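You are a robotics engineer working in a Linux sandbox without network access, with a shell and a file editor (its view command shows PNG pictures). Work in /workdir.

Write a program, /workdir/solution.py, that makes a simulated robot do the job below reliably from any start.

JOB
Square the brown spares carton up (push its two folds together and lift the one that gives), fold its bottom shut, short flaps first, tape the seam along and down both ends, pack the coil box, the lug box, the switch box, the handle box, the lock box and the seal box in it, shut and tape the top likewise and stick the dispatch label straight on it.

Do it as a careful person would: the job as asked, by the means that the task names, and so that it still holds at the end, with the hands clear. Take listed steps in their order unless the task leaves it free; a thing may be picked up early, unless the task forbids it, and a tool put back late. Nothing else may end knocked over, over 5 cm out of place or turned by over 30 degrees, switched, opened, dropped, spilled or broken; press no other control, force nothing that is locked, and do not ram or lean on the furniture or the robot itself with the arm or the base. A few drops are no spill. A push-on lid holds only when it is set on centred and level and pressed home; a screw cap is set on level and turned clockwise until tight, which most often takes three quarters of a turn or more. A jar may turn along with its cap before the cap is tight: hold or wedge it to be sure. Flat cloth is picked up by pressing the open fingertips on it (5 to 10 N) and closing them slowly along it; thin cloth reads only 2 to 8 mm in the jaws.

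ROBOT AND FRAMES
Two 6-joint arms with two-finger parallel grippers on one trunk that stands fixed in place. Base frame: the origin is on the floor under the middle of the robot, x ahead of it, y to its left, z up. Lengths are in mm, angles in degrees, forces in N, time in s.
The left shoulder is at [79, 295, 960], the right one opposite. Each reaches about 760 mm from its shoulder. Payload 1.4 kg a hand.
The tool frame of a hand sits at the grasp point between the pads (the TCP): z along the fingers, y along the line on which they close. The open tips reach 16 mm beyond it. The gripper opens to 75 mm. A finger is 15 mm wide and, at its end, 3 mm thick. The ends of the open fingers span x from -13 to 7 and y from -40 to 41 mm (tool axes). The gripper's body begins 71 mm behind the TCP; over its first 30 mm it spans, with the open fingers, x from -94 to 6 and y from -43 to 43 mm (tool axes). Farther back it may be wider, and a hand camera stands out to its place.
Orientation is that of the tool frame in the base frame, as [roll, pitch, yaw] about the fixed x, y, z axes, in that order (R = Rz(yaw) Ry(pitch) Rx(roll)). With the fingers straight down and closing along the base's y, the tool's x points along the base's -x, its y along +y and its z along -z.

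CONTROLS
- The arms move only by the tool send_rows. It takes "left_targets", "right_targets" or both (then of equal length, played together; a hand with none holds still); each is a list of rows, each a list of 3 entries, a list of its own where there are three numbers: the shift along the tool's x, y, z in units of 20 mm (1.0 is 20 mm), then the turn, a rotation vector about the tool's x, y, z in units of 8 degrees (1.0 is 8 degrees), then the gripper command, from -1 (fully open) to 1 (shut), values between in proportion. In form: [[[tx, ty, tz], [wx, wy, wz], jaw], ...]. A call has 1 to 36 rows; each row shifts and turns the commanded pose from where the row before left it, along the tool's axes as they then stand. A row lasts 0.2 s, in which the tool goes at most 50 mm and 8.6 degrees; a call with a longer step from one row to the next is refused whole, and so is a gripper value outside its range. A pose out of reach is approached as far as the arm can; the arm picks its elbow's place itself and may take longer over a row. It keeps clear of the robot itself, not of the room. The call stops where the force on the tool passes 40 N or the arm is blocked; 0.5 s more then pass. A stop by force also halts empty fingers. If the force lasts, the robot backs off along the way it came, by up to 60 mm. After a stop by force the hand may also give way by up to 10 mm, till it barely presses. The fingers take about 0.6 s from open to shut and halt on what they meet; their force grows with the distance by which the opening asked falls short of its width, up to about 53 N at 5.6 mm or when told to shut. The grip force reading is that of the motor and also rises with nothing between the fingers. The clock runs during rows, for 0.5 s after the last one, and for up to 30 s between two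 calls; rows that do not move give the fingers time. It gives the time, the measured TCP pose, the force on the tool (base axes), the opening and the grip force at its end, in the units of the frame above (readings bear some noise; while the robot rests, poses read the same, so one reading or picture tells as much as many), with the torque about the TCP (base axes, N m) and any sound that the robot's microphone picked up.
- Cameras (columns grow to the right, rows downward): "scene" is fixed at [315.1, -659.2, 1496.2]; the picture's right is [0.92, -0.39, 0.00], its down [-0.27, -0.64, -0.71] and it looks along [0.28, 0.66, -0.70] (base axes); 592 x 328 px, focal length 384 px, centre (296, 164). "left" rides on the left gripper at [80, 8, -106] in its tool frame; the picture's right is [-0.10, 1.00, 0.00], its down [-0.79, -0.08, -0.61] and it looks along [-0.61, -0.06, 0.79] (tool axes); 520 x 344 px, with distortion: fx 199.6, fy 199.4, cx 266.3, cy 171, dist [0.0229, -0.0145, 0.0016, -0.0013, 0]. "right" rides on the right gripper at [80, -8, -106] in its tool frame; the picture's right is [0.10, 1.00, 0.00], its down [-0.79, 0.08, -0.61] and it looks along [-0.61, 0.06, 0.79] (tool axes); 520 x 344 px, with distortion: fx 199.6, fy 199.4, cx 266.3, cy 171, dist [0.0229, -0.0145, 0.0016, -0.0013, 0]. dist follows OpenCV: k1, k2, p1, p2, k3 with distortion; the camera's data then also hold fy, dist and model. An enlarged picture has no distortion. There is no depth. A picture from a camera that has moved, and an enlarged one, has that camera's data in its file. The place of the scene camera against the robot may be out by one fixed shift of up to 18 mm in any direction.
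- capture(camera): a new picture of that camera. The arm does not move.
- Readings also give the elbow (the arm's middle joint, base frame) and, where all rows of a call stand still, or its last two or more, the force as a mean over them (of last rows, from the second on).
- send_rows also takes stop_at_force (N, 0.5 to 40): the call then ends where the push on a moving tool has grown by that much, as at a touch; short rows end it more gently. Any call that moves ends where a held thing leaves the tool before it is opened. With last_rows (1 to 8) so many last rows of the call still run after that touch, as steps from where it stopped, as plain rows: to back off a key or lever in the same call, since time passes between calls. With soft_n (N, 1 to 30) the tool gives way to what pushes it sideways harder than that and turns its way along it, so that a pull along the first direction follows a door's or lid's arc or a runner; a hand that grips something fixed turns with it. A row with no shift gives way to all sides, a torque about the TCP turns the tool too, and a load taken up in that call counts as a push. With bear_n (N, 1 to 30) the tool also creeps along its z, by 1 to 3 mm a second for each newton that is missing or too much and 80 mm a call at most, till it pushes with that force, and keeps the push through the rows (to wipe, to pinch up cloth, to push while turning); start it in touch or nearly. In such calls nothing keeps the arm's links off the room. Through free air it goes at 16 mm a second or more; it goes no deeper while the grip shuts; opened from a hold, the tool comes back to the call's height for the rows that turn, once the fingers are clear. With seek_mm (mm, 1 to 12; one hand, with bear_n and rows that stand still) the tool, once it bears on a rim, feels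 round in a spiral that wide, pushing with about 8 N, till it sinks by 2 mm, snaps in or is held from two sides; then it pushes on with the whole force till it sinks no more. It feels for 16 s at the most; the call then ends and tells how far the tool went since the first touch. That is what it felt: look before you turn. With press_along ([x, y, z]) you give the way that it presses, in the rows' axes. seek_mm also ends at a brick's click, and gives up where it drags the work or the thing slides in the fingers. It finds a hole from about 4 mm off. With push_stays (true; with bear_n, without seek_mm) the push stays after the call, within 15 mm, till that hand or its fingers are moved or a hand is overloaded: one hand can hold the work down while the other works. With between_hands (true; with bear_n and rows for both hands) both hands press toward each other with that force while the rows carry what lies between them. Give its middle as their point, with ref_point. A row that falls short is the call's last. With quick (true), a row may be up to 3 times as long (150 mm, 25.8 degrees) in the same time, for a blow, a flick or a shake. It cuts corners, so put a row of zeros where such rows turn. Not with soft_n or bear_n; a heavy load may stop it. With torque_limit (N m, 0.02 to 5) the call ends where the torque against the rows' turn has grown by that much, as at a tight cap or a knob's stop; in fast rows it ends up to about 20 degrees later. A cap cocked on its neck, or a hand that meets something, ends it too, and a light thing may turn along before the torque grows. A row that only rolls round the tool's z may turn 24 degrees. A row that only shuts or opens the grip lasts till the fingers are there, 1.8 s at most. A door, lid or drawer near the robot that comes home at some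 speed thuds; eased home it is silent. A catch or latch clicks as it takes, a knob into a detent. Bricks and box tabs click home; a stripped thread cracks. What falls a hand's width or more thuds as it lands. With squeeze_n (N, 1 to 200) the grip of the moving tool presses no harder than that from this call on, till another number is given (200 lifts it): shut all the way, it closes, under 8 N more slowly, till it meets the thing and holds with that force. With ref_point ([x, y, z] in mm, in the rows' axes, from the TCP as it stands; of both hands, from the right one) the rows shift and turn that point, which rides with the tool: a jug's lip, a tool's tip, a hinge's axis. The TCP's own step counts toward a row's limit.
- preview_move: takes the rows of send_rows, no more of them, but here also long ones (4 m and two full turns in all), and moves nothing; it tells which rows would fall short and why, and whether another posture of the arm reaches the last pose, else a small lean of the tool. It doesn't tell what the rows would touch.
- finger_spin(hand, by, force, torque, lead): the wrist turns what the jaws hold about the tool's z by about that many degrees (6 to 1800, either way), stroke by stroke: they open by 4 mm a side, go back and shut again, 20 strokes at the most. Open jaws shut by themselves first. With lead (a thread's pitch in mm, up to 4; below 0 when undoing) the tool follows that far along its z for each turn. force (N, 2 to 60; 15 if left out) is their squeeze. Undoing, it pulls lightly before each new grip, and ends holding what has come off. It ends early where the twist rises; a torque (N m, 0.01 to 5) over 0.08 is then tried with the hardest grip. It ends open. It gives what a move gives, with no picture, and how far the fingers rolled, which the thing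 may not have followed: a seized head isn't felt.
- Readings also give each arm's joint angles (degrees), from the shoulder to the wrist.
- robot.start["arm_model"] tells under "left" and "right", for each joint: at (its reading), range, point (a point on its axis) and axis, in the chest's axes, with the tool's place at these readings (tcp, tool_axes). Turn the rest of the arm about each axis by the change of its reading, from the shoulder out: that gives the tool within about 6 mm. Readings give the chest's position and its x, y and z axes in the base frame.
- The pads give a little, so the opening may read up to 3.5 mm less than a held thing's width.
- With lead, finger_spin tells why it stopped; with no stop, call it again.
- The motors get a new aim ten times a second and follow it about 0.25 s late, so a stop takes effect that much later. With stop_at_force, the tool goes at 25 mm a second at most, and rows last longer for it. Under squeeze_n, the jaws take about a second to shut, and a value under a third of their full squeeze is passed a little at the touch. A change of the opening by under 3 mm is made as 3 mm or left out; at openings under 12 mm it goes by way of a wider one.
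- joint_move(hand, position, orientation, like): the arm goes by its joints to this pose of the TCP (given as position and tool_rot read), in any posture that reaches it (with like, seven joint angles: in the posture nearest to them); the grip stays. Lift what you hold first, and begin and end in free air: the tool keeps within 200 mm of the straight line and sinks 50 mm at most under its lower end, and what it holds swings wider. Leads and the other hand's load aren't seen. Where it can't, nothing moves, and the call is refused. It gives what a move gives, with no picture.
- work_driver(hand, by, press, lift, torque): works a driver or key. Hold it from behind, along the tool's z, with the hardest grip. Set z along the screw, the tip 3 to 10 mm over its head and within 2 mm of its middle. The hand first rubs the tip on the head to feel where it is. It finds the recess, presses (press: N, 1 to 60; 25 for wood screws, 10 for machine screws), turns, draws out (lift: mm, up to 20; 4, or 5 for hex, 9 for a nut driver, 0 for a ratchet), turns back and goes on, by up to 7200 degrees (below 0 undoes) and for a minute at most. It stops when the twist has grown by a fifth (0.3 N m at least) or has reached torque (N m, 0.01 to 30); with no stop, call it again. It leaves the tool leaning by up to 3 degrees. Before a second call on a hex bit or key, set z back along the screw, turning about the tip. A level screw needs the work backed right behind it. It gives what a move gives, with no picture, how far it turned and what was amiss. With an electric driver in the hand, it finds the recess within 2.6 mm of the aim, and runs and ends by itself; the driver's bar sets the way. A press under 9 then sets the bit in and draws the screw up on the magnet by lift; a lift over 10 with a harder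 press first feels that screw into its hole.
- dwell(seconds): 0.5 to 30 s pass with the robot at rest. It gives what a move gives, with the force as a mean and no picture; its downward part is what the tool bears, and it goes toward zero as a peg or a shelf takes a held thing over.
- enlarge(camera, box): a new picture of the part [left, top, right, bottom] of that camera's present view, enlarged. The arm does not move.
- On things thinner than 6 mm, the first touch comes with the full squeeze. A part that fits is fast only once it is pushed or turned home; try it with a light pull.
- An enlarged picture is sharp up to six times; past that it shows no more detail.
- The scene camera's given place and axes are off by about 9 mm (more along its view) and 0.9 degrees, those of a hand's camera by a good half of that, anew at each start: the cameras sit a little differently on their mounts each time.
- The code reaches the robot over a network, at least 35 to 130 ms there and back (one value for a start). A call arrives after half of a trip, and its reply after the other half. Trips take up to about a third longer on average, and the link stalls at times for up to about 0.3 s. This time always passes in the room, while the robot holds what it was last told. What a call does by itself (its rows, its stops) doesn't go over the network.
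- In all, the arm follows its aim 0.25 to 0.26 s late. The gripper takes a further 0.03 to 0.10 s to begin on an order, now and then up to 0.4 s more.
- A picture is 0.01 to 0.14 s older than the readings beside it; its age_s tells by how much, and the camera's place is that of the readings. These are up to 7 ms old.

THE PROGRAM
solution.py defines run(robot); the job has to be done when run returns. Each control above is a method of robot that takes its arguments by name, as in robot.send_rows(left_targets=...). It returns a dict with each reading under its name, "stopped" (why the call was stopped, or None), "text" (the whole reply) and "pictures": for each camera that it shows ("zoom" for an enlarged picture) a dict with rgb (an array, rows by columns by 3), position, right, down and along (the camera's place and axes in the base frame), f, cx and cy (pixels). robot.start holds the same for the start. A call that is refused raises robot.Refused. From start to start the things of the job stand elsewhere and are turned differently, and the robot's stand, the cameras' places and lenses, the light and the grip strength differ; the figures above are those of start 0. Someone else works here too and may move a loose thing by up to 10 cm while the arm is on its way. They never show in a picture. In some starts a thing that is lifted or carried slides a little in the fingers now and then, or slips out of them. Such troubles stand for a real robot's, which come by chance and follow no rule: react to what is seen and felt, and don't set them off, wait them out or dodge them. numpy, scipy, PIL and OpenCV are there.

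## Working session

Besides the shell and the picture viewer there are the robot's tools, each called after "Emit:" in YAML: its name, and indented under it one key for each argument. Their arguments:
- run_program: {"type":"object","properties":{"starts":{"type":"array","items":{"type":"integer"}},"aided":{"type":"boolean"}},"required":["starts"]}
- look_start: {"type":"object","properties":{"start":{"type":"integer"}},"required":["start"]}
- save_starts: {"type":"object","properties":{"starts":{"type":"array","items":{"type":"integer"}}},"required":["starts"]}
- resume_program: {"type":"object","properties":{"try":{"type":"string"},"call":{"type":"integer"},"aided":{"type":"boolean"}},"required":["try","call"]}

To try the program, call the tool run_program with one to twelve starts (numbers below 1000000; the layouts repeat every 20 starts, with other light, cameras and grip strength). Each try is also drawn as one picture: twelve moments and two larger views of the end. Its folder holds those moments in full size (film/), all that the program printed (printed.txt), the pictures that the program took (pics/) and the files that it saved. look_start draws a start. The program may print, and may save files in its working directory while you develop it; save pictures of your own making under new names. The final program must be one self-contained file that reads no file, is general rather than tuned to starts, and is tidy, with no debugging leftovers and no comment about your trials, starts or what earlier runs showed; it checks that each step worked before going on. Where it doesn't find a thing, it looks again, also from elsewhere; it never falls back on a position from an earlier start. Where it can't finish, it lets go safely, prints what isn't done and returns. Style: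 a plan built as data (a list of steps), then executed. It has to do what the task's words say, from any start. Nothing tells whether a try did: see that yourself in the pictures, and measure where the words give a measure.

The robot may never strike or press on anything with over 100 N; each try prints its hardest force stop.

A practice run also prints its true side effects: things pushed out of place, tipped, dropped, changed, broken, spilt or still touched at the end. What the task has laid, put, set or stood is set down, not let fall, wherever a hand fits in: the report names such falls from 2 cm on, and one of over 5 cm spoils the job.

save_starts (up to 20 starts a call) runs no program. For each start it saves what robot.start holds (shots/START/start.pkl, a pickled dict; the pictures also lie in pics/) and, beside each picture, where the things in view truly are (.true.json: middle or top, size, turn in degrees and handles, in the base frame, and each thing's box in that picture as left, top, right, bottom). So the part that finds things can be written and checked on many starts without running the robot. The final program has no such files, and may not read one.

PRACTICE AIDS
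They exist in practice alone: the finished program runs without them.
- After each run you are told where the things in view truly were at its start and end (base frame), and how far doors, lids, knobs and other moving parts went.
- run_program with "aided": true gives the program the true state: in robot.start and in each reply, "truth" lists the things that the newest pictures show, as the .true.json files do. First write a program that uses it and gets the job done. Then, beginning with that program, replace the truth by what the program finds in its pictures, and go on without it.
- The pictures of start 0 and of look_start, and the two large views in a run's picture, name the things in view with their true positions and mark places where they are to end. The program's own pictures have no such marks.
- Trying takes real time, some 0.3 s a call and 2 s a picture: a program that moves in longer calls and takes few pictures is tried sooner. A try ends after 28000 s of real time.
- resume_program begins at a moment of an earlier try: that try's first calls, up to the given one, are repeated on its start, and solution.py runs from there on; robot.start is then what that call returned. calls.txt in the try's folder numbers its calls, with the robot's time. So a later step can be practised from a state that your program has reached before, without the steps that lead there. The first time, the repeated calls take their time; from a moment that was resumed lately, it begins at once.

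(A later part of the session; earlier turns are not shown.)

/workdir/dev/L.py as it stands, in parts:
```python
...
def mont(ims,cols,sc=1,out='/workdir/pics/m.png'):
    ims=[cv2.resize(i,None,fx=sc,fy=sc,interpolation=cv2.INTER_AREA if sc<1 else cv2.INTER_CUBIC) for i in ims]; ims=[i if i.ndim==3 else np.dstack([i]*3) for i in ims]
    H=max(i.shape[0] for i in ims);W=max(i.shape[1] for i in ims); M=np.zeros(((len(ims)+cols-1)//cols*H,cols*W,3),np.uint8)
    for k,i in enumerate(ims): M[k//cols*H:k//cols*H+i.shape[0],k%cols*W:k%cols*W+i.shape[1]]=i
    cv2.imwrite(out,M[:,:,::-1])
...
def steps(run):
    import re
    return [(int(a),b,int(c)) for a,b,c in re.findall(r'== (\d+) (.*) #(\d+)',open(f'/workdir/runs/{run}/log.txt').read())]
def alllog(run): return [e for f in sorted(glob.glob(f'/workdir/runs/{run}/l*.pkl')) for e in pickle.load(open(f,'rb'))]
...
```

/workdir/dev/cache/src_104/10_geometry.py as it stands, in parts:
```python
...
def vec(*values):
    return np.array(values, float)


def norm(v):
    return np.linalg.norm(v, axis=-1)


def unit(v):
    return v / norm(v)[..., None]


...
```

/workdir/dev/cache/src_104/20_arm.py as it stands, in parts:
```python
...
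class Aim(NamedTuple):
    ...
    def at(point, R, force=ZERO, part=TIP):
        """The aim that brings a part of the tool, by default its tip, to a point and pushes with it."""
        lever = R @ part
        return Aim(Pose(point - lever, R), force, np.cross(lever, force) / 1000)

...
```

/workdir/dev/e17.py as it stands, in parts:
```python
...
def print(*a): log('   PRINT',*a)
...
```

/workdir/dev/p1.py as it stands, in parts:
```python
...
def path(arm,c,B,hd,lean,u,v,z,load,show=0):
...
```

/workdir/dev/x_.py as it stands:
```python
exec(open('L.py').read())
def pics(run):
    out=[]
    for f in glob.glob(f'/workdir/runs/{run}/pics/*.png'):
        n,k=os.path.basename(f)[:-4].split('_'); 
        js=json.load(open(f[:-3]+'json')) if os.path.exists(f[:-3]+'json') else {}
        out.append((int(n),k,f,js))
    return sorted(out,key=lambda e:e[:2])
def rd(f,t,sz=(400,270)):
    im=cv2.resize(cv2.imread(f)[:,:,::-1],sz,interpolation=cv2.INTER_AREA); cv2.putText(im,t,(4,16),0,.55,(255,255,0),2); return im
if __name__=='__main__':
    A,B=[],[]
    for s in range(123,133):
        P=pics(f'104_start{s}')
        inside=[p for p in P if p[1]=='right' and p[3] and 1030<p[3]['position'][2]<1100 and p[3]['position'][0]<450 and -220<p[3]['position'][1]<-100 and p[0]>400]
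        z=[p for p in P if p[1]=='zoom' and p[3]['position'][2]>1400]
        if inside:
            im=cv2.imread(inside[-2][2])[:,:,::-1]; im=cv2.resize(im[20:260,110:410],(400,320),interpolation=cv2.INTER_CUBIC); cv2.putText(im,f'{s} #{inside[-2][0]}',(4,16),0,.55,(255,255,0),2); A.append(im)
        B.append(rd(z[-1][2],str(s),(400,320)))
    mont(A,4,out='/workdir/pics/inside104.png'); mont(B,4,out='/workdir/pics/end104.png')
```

View /workdir/pics/inside104.png

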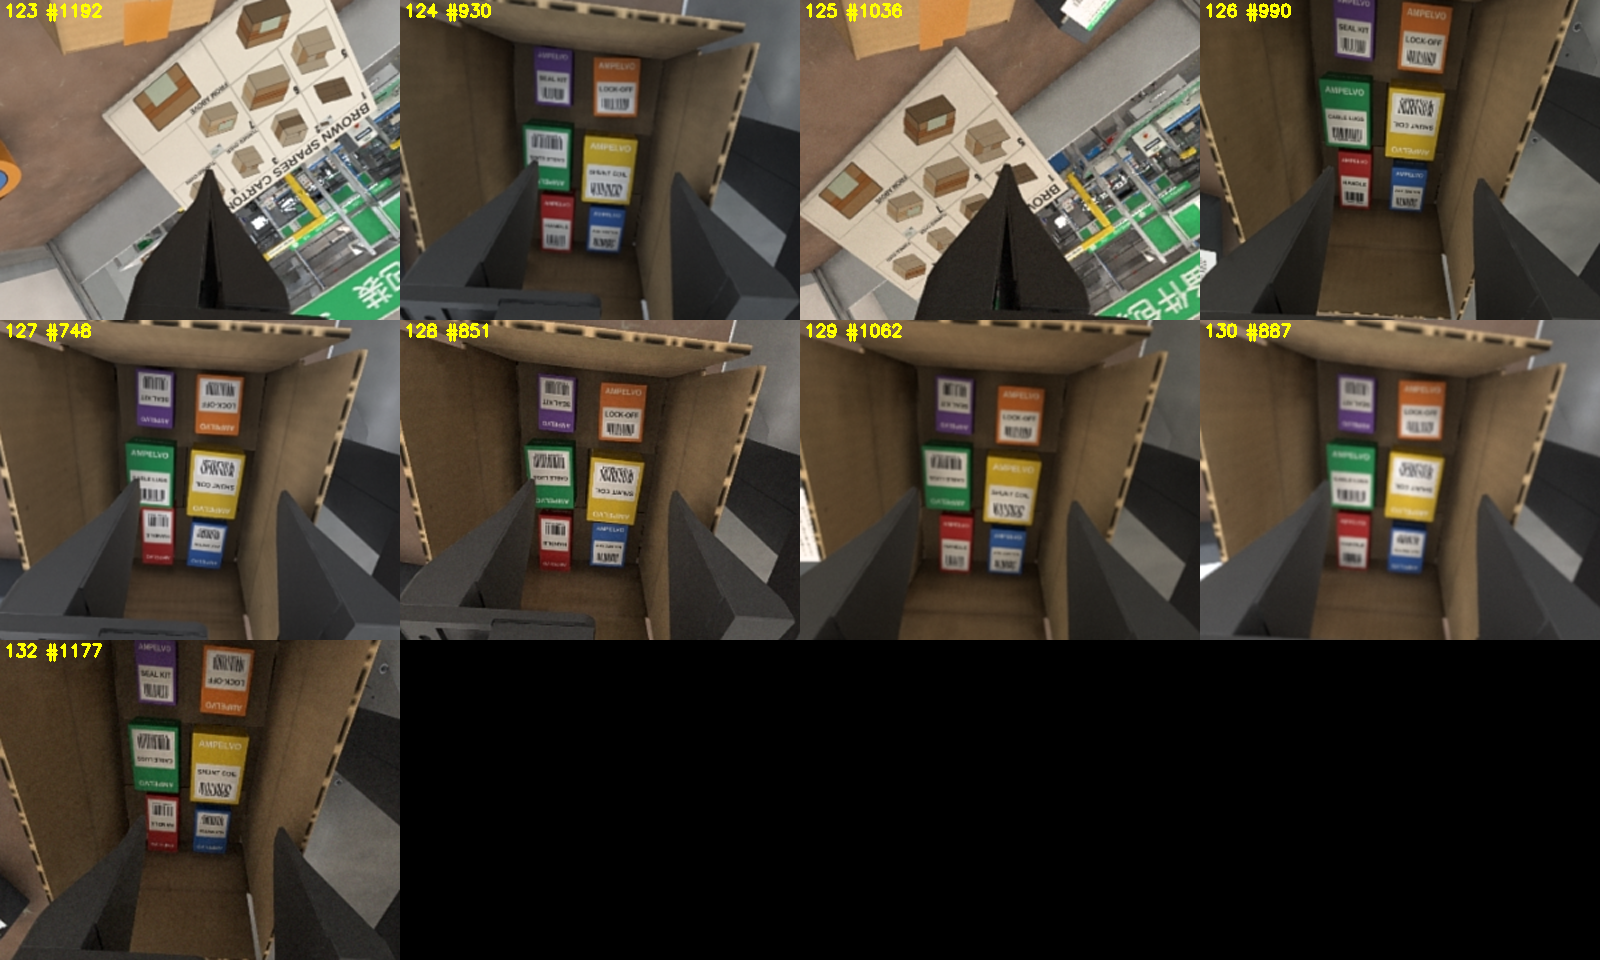

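View /workdir/pics/end104.png

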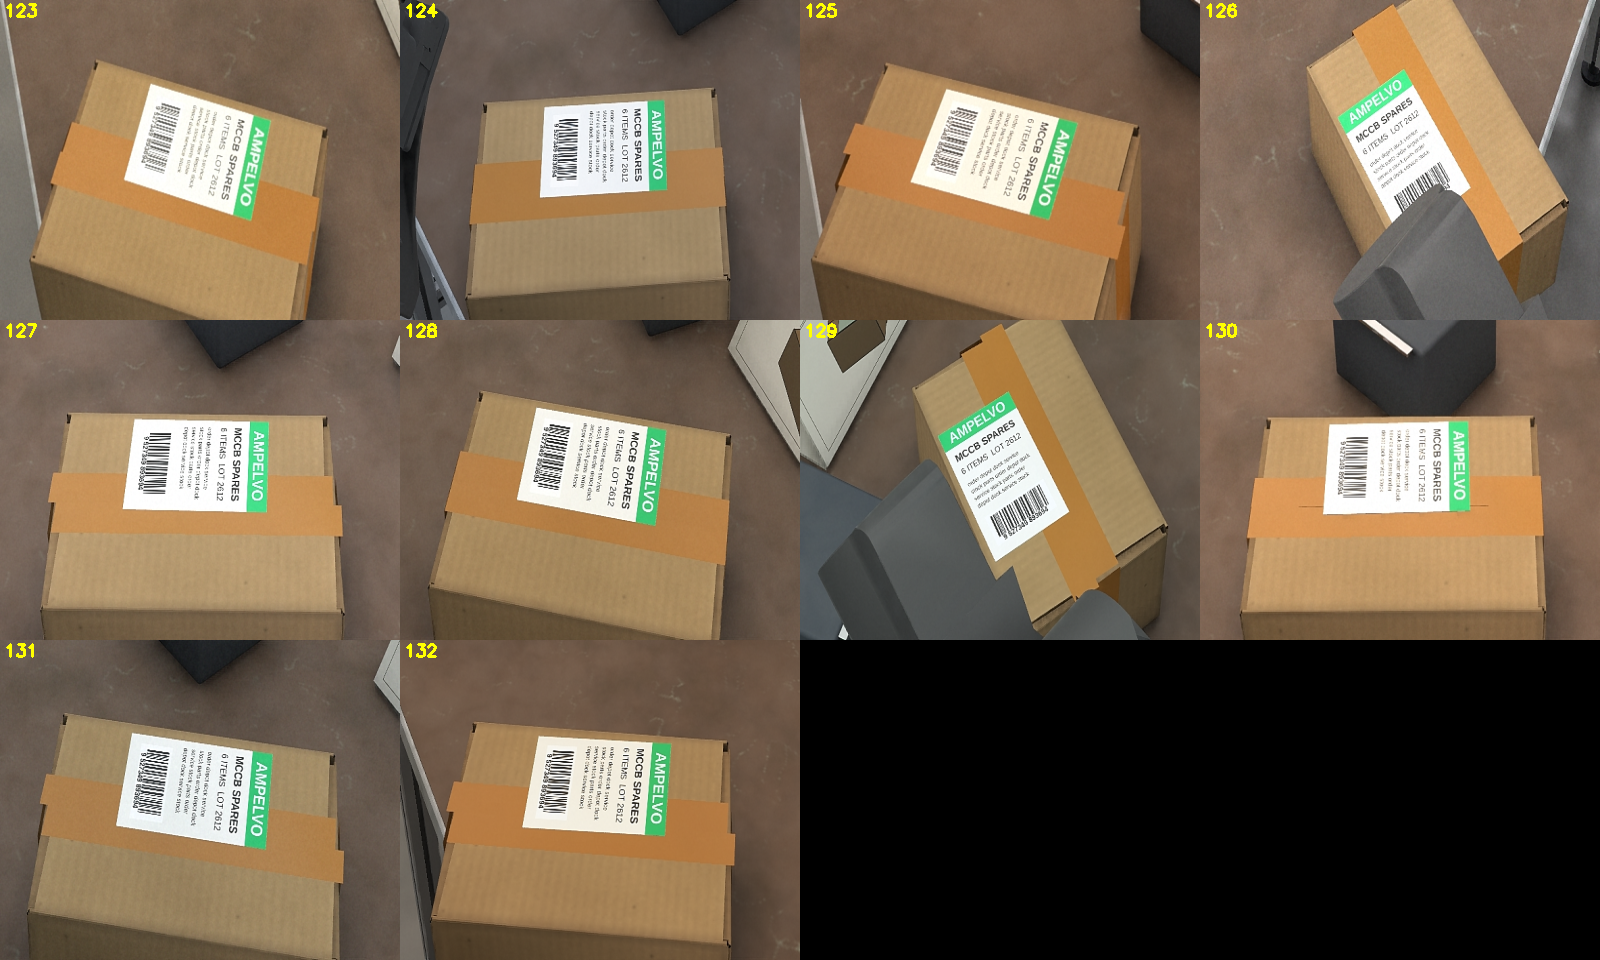

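```bash
cd /workdir/dev; cp x_.py chk.py; cat > z_.py <<'EOF'
from chk import *
A=[]
for s in (123,125,131):
    P=pics(f'104_start{s}')
    R=[p for p in P if p[1]=='right']
    pairs=[a for a,b in zip(R,R[1:]) if b[0]-a[0]==2 and norm(vec(*a[3]['position'])-b[3]['position'])<5 and a[0]>400]
    p=pairs[-1]; im=cv2.imread(p[2])[:,:,::-1]; im=cv2.resize(im[0:260,110:410],(370,320),interpolation=cv2.INTER_CUBIC); cv2.putText(im,f'{s} #{p[0]}',(4,16),0,.55,(255,255,0),2); A.append(im)
mont(A,3,out='/workdir/pics/inside104b.png')
EOF
python3 z_.py; sed -n 175,351p src/70_taping.py
```

```text
    places = [(home.moved_to(home.x + x, home.y + y, home.yaw + turn), norm(vec(x, y)) / 200 + turn / 150)
              for x, y, turn in itertools.product(range(0, -200, -25), range(0, 200, 25), range(0, 71, 10))]
    ways = [gun_way(job, TAPING_GRIP, place, cost=cost) for place, cost in places if place.x > job.edge + 80]
    return needed(job.choose(ways, ['gun'], []), 'take the tape gun').note[1]


def fetch_gun(job):
    for _ in range(5):
        gun = locate_gun(job)
        way = gun_way(job, TAPING_GRIP, gun)
        if not gun.roll and job.rate(way, ['gun']) > 0.2:
            pick_gun(job, way)
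            job.held_gun = HeldGun(job.right.pose)
            return job.rest(job.right)
        shift_gun(job, handy_place(job))


def see_held_gun(job):
    """See how the gun sits in the jaws."""
    if not has_gun(job):
        raise Trouble('the tape gun has slipped out of the jaws')
    guess = replace(job.held_gun, tool=job.right.pose)
    views = job.look_at_load(job.right, guess)
    evidence = Evidence(views, 'tape blue', 'table carton pale dark', parts=slice(2))
    evidence.add(views[-1:], 'blue', 'tape table carton', parts=slice(2, 3))    # the hub shows even if the roll gleams
    job.held_gun = evidence.fit([guess], x=3, z=3, roll=2, pitch=2)
    if abs(job.held_gun.roll) > 8:    # more than the flat jaws allow
        job.held_gun = evidence.fit([replace(guess, roll=0)], x=3, z=3, pitch=2)
    job.right.load = gun_load(job.held_gun.in_tool)


def has_gun(job):
    return job.right.load.weight > 0 and job.rig.opening(job.right) > 15


def lay_gun_down(job):
    if has_gun(job):
        see_held_gun(job)
        put_gun(job, gun_way(job, job.held_gun.in_tool.inverse(), handy_place(job)))
    elif not gun_down(job):
        shift_gun(job, handy_place(job))


def gun_down(job):
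    return not job.right.load.weight and locate_gun(job).is_near(handy_place(job), 40, 20)


def return_gun(job):
    if not job.things['gun'].is_near(job.gun_place, 15, 8):
        shift_gun(job, job.gun_place)


def gun_returned(job):
    return locate_gun(job).is_near(job.gun_place, 20, 12)


# ------------------------------------------------------------------------------------------------------ taping

ROLLING_FORCE = 7
ROLLING = LONG_HINGE + BOARD / 2 + ROLLER_RADIUS    # the height of the roller's axis on the seam
BESIDE = LENGTH / 2 + BOARD + ROLLER_RADIUS         # and how far out it is on an end wall


class Stretch(NamedTuple):
    """A part of the tape's course: where the roller's axis goes in the carton's frame and how the gun may stand there.

    The aims lie a little in front of the seam, since the wrist gives way sideways under the roller's load.
    At the left end the gun's blade faces the wall, and only a strong lean keeps it from cutting the tape short.
    """
    start: np.ndarray
    end: np.ndarray
    normal: np.ndarray
    leans: tuple
    skews: tuple = (0,)


STRETCHES = {'right half': Stretch(vec(102, -4, ROLLING), vec(-5, -3, ROLLING), Z, (-10, -18, -25, 5)),
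             'left half': Stretch(vec(10, -2, ROLLING), vec(-103, -2, ROLLING), Z, (10, 0, 20)),
             'right end': Stretch(vec(BESIDE, -2, 2), vec(BESIDE, -2, 40), X, (-22, -15, -32, -8)),
             'left end': Stretch(vec(-BESIDE, -4, 42), vec(-BESIDE, -4, 3), -X, (56, 50), (0, 3, 6))}


def rolling_way(job, stretch, lean, skew):
    middle, gun = job.carton.middle, job.held_gun.in_tool
    normal = middle.R @ stretch.normal
    R = spin(normal, skew) @ middle.R @ spin(Y, -lean) @ np.column_stack([-Z, X, -Y]) @ gun.R.T
    aside = (0, 6, -6)[job.strokes % 3] * Y    # a stroke that has failed may have run beside the seam
    first, last = (Aim.at(middle(point + aside), R, -ROLLING_FORCE * normal, gun(ROLLER)) for point in stretch[:2])
    touch = first.towards(last, 0.06).relaxed()    # well off the edge, over which the roller would run away
    aims = [touch.shifted(25 * normal), touch, first, last, last.relaxed(), last.relaxed().shifted(22 * normal + 6 * Z)]
    return Way(job.right, aims, cost=stretch.leans.index(lean) / 20 + skew ** 2 / 45, note=(lean, skew))


def rolling_ways(job, stretch):
    return [rolling_way(job, stretch, lean, skew) for lean in stretch.leans for skew in stretch.skews]


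def shutting_ways(job):
    """Ways to press both long flaps down with the open left hand."""
    for lean in (38, 46, 54):
        R = fingers(job.carton.yaw, lean)
        aims = [Aim.against(job.carton.lid((-64, 0, height)), R, -Z, force)
                for height, force in ((75, 0), (40, 0), (20, 10), (0, 20), (0, 24), (0, 18))]
        if job.carton.front == 90:
            aims[2:5] = aims[5].relaxed(), aims[5], aims[5]
        yield Way(job.left, aims, OPEN, lean / 100)


def steadying_ways(job):
    """Ways to hold the carton down by its back flap."""
    for along, toe, lean in itertools.product((0, 30, 60), (0, 25, 50, 75), (35, 50, 62)):
        press = Aim.against(job.carton.lid((along, 52, 0)), fingers(job.carton.yaw - toe, lean), -Z, 18)
        yield Way(job.left, [press.relaxed().shifted(40 * Z), press.relaxed()] + [press] * 4,
                  cost=lean / 200 + along / 300)


def tape(job, name):
    """Roll a stretch of tape on while the left hand holds the carton down."""
    stretch, rig = STRETCHES[name], job.rig
    if has_gun(job) and (job.strokes == 3 or job.merit(rolling_ways(job, stretch), ['carton']) < -5):
        lay_gun_down(job)    # for a better grip
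    if not has_gun(job):
        fetch_gun(job)
        see_carton(job)
    holds = steadying_ways(job) if name.startswith('left') else shutting_ways(job)
    hold, way = needed(job.choose_pair([*holds, *rolling_ways(job, stretch)], ['carton']), f'tape the {name}')
    job.begin(*((hold,) if job.carton.front < 90 else (way, hold)))
    job.follow([hold], 1, speed=10)
    job.update_carton(front=90, back=90, left=90, right=90)
    job.begin(way)
    see_held_gun(job)
    _, touch, first, last, *leaving = rolling_way(job, stretch, *way.note).aims
    pressed = hold.aims[-1]
    braced = Aim.at(pressed.pose(TIP), pressed.pose.R, pressed.force - 0.6 * first.force * (1, 1, 0))
    rig.move({job.left: [pressed, braced], job.right: [touch, first]}, 8)
    normal, count = unit(first.force), int(norm(stretch.end - stretch.start) / 18) + 2
    stroke = [first.towards(last, share) for share in (*np.linspace(0, 1, count), 1)]
    job.strokes += 1
    rig.track({job.right: stroke}, 8, job.held_gun.in_tool(ROLLER), normal)
    rig.move({job.left: [pressed], job.right: leaving}, 10)
    if name.startswith('right'):
        job.rest(job.right)    # the tape is cut on the way, while the carton is still held
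    rig.move({job.left: [pressed.relaxed(), hold.aims[0]]}, 12)


def tape_shows(job, stretch):
    """Whether a stretch has a stronger colour than the card beside it, seen from rest or else from closer by."""
    middle = job.carton.middle
    along = np.linspace(stretch.start, stretch.end, 9)[:, None] * (1, 0, 1) - ROLLER_RADIUS * stretch.normal
    points, normal = middle(along + vec(-11, 11, -42, 42)[:, None] * Y), middle.R @ stretch.normal
    seen = np.zeros(len(points), bool)
    for look in range(3):
        peering = look and job.peer_at(points.mean(axis=(0, 1)), normal, 3 * job.attempt + look)
        for view in [job.cameras.take(peering)] if peering else job.look(job.carton, 0):
            red, green, blue = np.moveaxis(view.sample(cv2.blur(view.rgb, (3, 3)), points) + 1, -1, 0)
            tint = np.log(red ** 2 / green / blue)
            clear = view.sample(view.free, points).min(axis=1) * (unit(view.pose.p - points[0, 0]) @ normal > 0.08)
            seen |= (tint[:, :2].min(axis=1) - tint[:, 2:].mean(axis=1)) * clear > 0.12
            log('   tint',look,I(100*(tint[:, :2].min(axis=1) - tint[:, 2:].mean(axis=1)) * clear))
        if seen.all():
            break
    job.rest()
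    return (~seen).sum() < min(job.strokes, 4)    # what has been rolled twice may stay hidden in places


def taped(job, name):
    """Whether the flaps stay down and the tape shows along a stretch."""
    if name == 'right half':
        see_carton(job, [replace(job.carton, front=55, back=55)], corner=2)
    else:
        see_carton(job)
    if job.carton.front < 90 or not job.strokes or not tape_shows(job, STRETCHES[name]):
        return False
    job.strokes = 0
    return True
```

View /workdir/pics/inside104b.png

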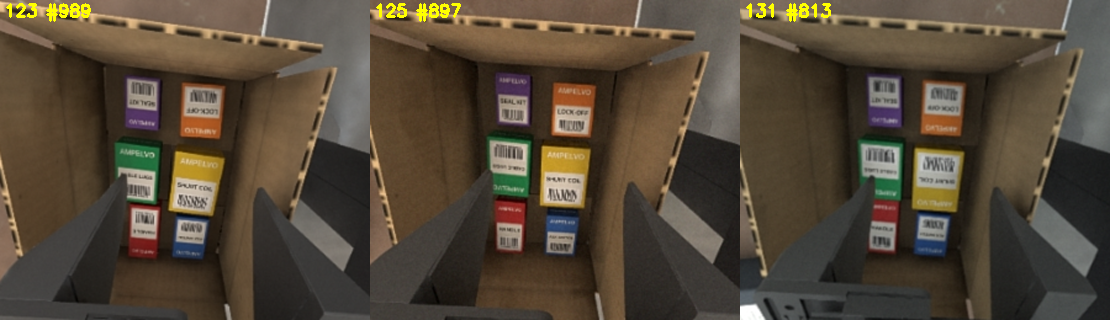

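```bash
cd /workdir/dev; cat > z_.py <<'EOF'
from chk import *
W={123:((334,-84),(521,-207)),124:((334,-78),(521,-200)),125:((336,-81),(519,-209)),126:((340,-76),(528,-199)),127:((329,-72),(515,-197)),128:((330,-77),(515,-203)),129:((338,-97),(523,-224)),130:((344,-80),(527,-208)),131:((337,-76),(522,-202)),132:((340,-72),(525,-197))}
A=[]
for s,(l,r) in W.items():
    P=pics(f'104_start{s}'); last=P[-1][0]
    for nm,c,o in (('L',l,r),('R',r,l)):
        c=vec(*c,792); n=unit(c-vec(*o,792)); u=np.cross(Z,n)
        a,b=np.meshgrid(np.arange(-100,100,.66),np.arange(75,-75,-.66)); G=c+a[...,None]*u+b[...,None]*Z
        best=None
        for k,kind,f,js in P:
            if k<last-330: continue
            p=vec(*js['position']); R=np.array([js['right'],js['down'],js['along']]); fac=unit(p-c)@n
            if fac<.1: continue
            L_=(G-p)@R.T
            if L_[...,2].min()<20: continue
            x=(L_[...,0]/L_[...,2]*js['f']+js['cx']).astype('f'); y=(L_[...,1]/L_[...,2]*js['f']+js['cy']).astype('f')
            im=cv2.remap(cv2.imread(f)[:,:,::-1],x,y,cv2.INTER_LINEAR)
            q=im[40:190,60:240].astype(float)+1; brown=((q[...,0]/q[...,2])>1.25).mean()
            t=np.log(q[...,0]**2/q[...,1]/q[...,2]); top=t[10:60,70:110].mean()-t[10:60,:25].mean()
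            sc=brown*2+min(fac,.5)+(top>.1)
            if best is None or sc>best[0]: best=(sc,im,k,kind)
        im=best[1].copy(); im=np.clip(im*(130/im[40:190,60:240,0].mean()),0,255).astype('u1'); cv2.putText(im,f'{s}{nm} #{best[2]}',(4,16),0,.55,(255,255,0),2); A.append(im)
mont(A,4,out='/workdir/pics/ends104.png')
EOF
python3 z_.py
```

```text
(no output)
```

View /workdir/pics/ends104.png

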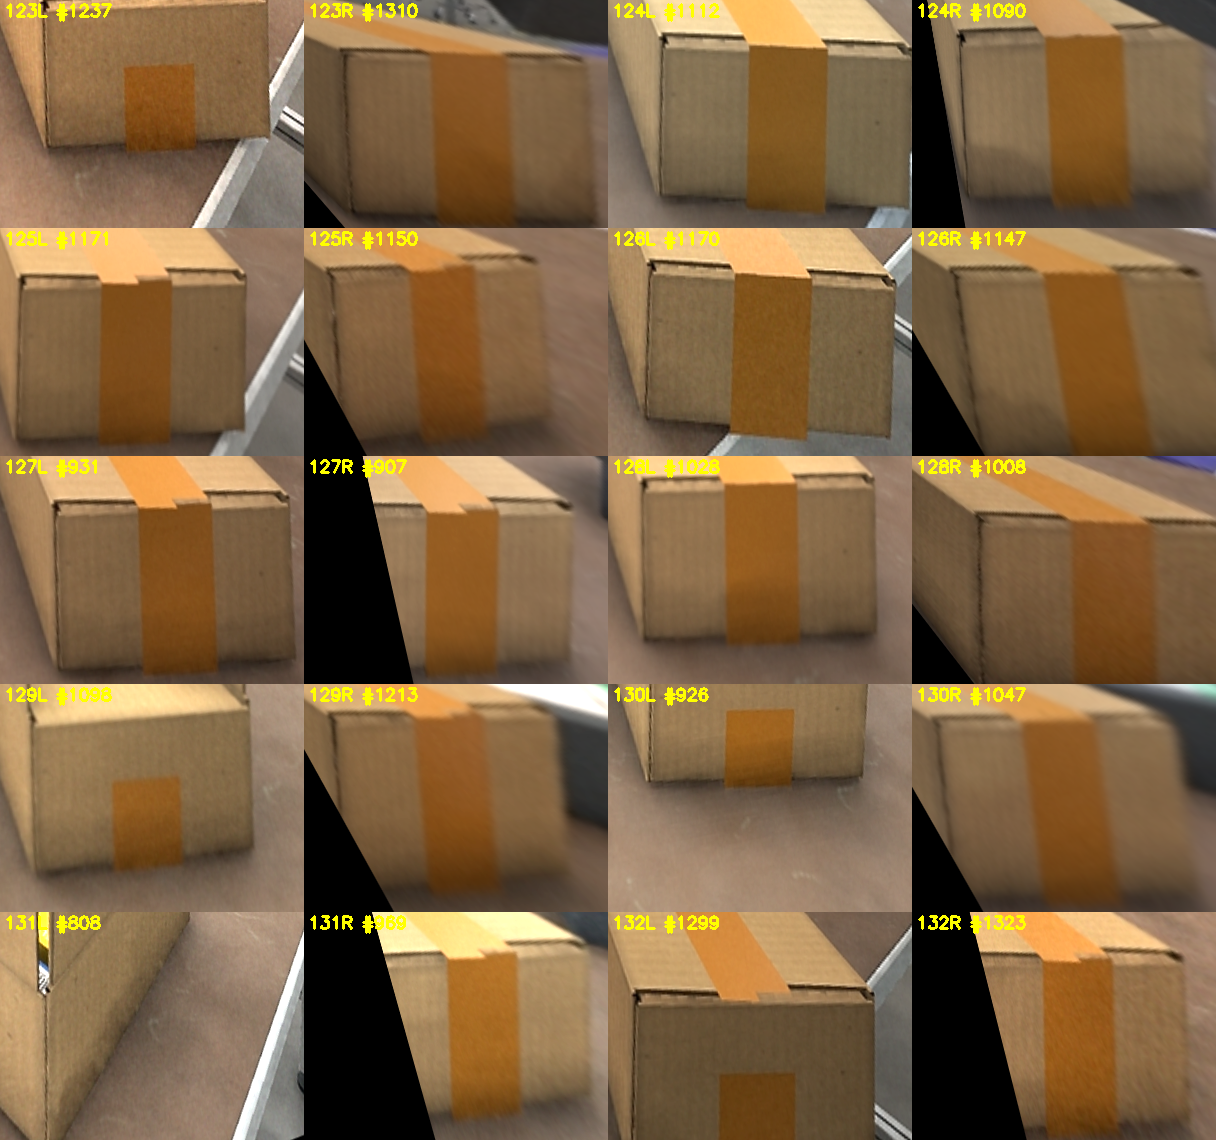

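```bash
cd /workdir/dev; python3 - <<'EOF'
s=open('z_.py').read()
s=s.replace("    P=pics(f'104_start{s}'); last=P[-1][0]","    M={123:1315,129:1218,130:1052,131:974,132:1328}\n    if s not in M: continue\n    P=pics(f'104_start{s}'); last=M[s]+330").replace("(('L',l,r),('R',r,l))","(('L',l,r),)").replace("mont(A,4","mont(A,5")
exec(s)
EOF
```

```text
(no output)
```

View /workdir/pics/ends104.png

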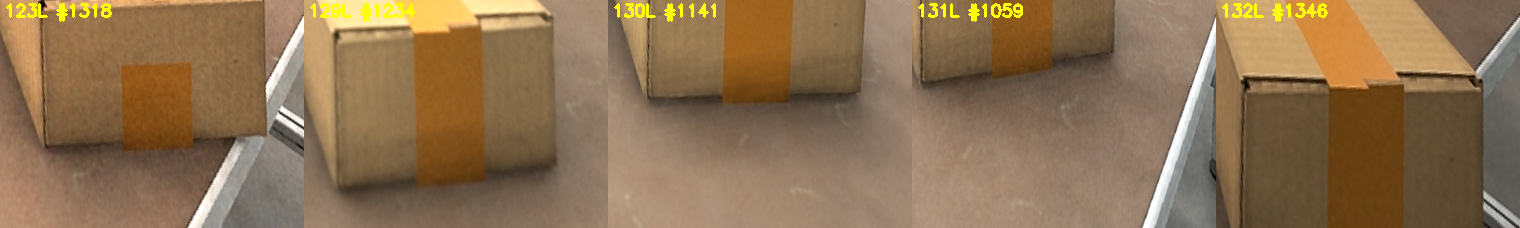

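```bash
cd /workdir/dev; cat > z2.py <<'EOF'
from chk import *
W={123:((334,-84),(521,-207),1319),130:((344,-80),(527,-208),1052),131:((337,-76),(522,-202),974)}
A=[]
for s,(c,o,m) in W.items():
    c=vec(*c,792); n=unit(c-vec(*o,792))
    F=[(k,kind,f) for k,kind,f,js in pics(f'104_start{s}') if k>m and unit(vec(*js['position'])-c)@n>.15]
    print(s,[(k,kind) for k,kind,f in F])
    G=[e for e in F if e[1]!='zoom'][:2]; G+=[e for e in F if e[1]=='zoom'][-(4-len(G)):]
    A+=[rd(f,f'{s} #{k}',(380,260)) for k,kind,f in G]
mont(A,4,out='/workdir/pics/ends104b.png')
EOF
python3 z2.py
```

```text
123 [(1363, 'zoom'), (1370, 'right'), (1382, 'zoom'), (1384, 'zoom'), (1423, 'zoom'), (1450, 'zoom'), (1453, 'zoom'), (1496, 'zoom'), (1499, 'zoom')]
130 [(1058, 'right'), (1070, 'zoom'), (1072, 'zoom'), (1114, 'zoom'), (1141, 'zoom'), (1144, 'zoom'), (1189, 'zoom'), (1192, 'zoom')]
131 [(977, 'right'), (989, 'zoom'), (991, 'zoom'), (1032, 'zoom'), (1059, 'zoom'), (1062, 'zoom'), (1106, 'zoom'), (1109, 'zoom')]
```

View /workdir/pics/ends104b.png

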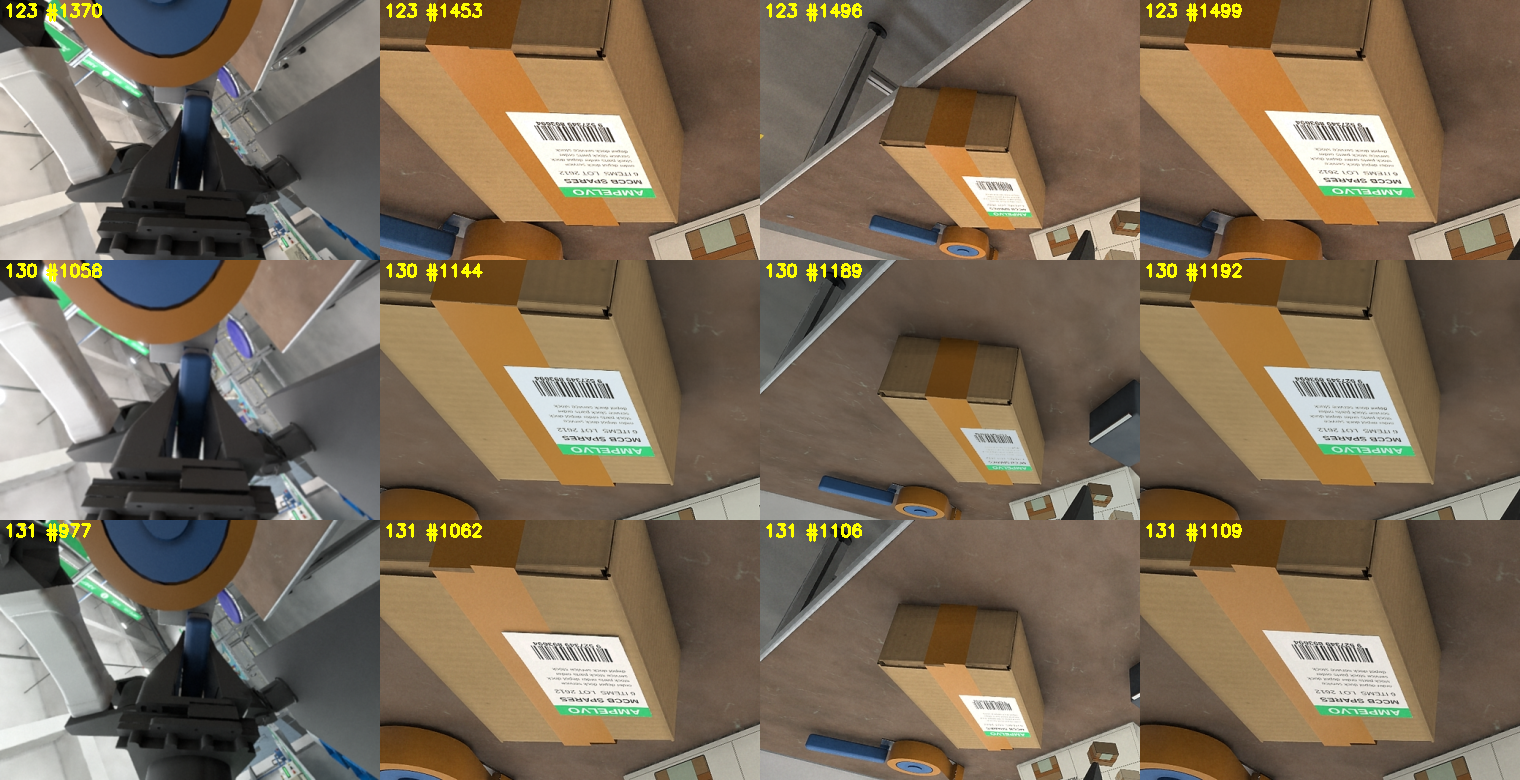

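```bash
cd /workdir/dev; cat > z_.py <<'EOF'
exec(open('L.py').read())
for run in sorted(glob.glob('/workdir/runs/09[78]_*')+glob.glob('/workdir/runs/10[01]_*')):
    run=os.path.basename(run); S=steps(run); first={}
    for k,_,c in S: first.setdefault(k,c)
    if 38 not in first: continue
    w=None; at={}
    for n,k,r,T in alllog(run):
        for key,sg in (('left wall',1),('back wall',-1)):
            if key in T and 'now' in T[key]: w=90+sg*(T[key]['now']-90)
        at[n]=w
    print(run[:3],run[9:].ljust(3),*['%d:%.1f'%(k,at.get(first[k]) or 0) for k in (6,7,8,9,10,11,12,13,15,19,28,30,31,38)])
EOF
python3 z_.py
```

```text
097 78  6:92.3 7:92.2 8:91.3 9:88.9 10:87.4 11:87.4 12:87.4 13:87.4 15:87.5 19:87.5 28:87.5 30:87.5 31:87.5 38:87.5
097 83  6:92.3 7:90.7 8:90.4 9:90.4 10:89.7 11:89.7 12:89.7 13:89.7 15:89.7 19:89.7 28:89.7 30:89.7 31:89.7 38:89.7
097 84  6:92.3 7:90.8 8:90.5 9:89.2 10:87.6 11:87.6 12:87.4 13:87.4 15:87.5 19:87.5 28:87.5 30:87.5 31:87.5 38:87.5
097 85  6:92.3 7:89.2 8:88.9 9:90.0 10:89.6 11:89.6 12:89.3 13:89.3 15:89.3 19:89.3 28:89.3 30:89.3 31:89.3 38:89.3
097 86  6:92.3 7:90.3 8:88.9 9:89.0 10:87.5 11:87.5 12:87.4 13:87.4 15:87.4 19:87.4 28:87.5 30:87.5 31:87.5 38:87.5
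097 87  6:92.3 7:89.7 8:88.9 9:88.9 10:87.4 11:87.4 12:87.4 13:87.4 15:87.4 19:87.5 28:87.5 30:87.5 31:87.5 38:87.5
097 88  6:92.3 7:92.7 8:88.9 9:89.1 10:87.4 11:87.4 12:87.4 13:87.4 15:87.5 19:87.5 28:87.5 30:87.5 31:87.5 38:87.5
097 89  6:92.3 7:92.8 8:91.5 9:88.0 10:87.4 11:87.4 12:87.4 13:87.4 15:87.4 19:87.5 28:87.5 30:87.5 31:87.5 38:87.5
097 91  6:89.7 7:91.7 8:91.6 9:87.4 10:87.4 11:87.4 12:87.4 13:87.4 15:87.5 19:87.5 28:87.5 30:87.5 31:87.5 38:87.5
098 100 6:92.3 7:91.6 8:91.1 9:90.0 10:89.3 11:89.3 12:88.6 13:88.6 15:88.6 19:88.6 28:88.6 30:88.6 31:88.6 38:88.5
098 110 6:88.2 7:85.6 8:87.4 9:88.3 10:87.5 11:87.5 12:87.5 13:87.4 15:87.5 19:87.5 28:87.5 30:87.5 31:87.5 38:87.5
098 92  6:92.3 7:85.6 8:87.4 9:89.6 10:87.4 11:87.4 12:87.5 13:87.5 15:87.5 19:87.5 28:87.5 30:87.5 31:87.5 38:87.5
098 93  6:92.3 7:91.0 8:89.9 9:87.5 10:87.4 11:87.4 12:87.4 13:87.4 15:87.5 19:87.5 28:87.5 30:87.5 31:87.5 38:87.5
098 95  6:92.3 7:88.3 8:88.4 9:92.4 10:91.0 11:91.0 12:90.8 13:90.8 15:90.8 19:90.8 28:90.8 30:90.8 31:90.8 38:90.7
098 96  6:92.3 7:90.5 8:90.1 9:88.6 10:87.4 11:87.4 12:87.4 13:87.4 15:87.4 19:87.5 28:87.5 30:87.5 31:87.5 38:87.5
098 97  6:92.3 7:88.8 8:88.6 9:87.5 10:87.5 11:87.5 12:87.4 13:87.4 15:87.4 19:87.5 28:87.5 30:87.5 31:87.5 38:87.5
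098 98  6:92.5 7:90.5 8:89.2 9:91.7 10:90.9 11:90.9 12:89.7 13:89.7 15:89.7 19:89.7 28:89.7 30:89.7 31:89.7 38:89.7
098 99  6:85.6 7:85.8 8:87.4 9:90.4 10:89.9 11:89.9 12:89.9 13:89.9 15:89.9 19:89.9 28:89.9 30:89.9 31:89.9 38:89.9
100 101 6:2.0 7:2.0 8:2.0 9:2.0 10:2.0 11:2.0 12:2.0 13:2.0 15:2.0 19:2.0 28:87.5 30:87.5 31:87.5 38:87.5
100 103 6:92.3 7:87.4 8:87.4 9:90.9 10:90.4 11:90.4 12:90.3 13:90.3 15:90.3 19:90.3 28:90.2 30:89.6 31:89.6 38:89.5
100 105 6:92.3 7:91.3 8:91.2 9:89.7 10:89.3 11:89.3 12:88.5 13:88.5 15:88.5 19:88.5 28:88.5 30:88.5 31:88.5 38:88.5
100 108 6:92.3 7:91.1 8:91.0 9:88.9 10:87.4 11:87.4 12:87.4 13:87.4 15:87.5 19:87.5 28:87.5 30:87.5 31:87.5 38:87.5
100 109 6:92.3 7:91.9 8:91.3 9:90.2 10:89.7 11:89.7 12:89.7 13:89.7 15:89.7 19:89.7 28:89.7 30:89.7 31:89.7 38:89.7
100 111 6:92.3 7:89.1 8:88.5 9:88.1 10:87.5 11:87.5 12:87.5 13:87.5 15:87.5 19:87.5 28:87.5 30:87.5 31:87.5 38:87.5
101 104 6:92.3 7:88.7 8:88.4 9:90.0 10:89.5 11:89.5 12:89.4 13:89.4 15:89.4 19:89.4 28:89.3 30:88.2 31:88.2 38:88.2
101 106 6:92.4 7:89.6 8:88.3 9:87.4 10:87.4 11:87.4 12:87.4 13:87.4 15:87.4 19:87.5 28:87.5 30:87.5 31:87.5 38:87.5
101 110 6:88.9 7:86.8 8:87.4 9:89.1 10:87.4 11:87.4 12:87.4 13:87.4 15:87.4 19:87.5 28:87.5 30:87.5 31:87.5 38:87.5
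101 112 6:92.3 7:86.4 8:87.4 9:87.4 10:87.4 11:87.4 12:87.5 13:87.5 15:87.5 19:87.5 28:87.5 30:87.5 31:87.5 38:87.5
101 113 6:92.3 7:88.7 8:88.2 9:89.4 10:87.4 11:87.4 12:87.4 13:87.4 15:87.4 19:87.5 28:87.5 30:87.5 31:87.5 38:87.5
101 115 6:92.3 7:89.3 8:88.9 9:89.5 10:87.4 11:87.4 12:87.4 13:87.4 15:87.4 19:87.5 28:87.5 30:87.5 31:87.5 38:87.5
```

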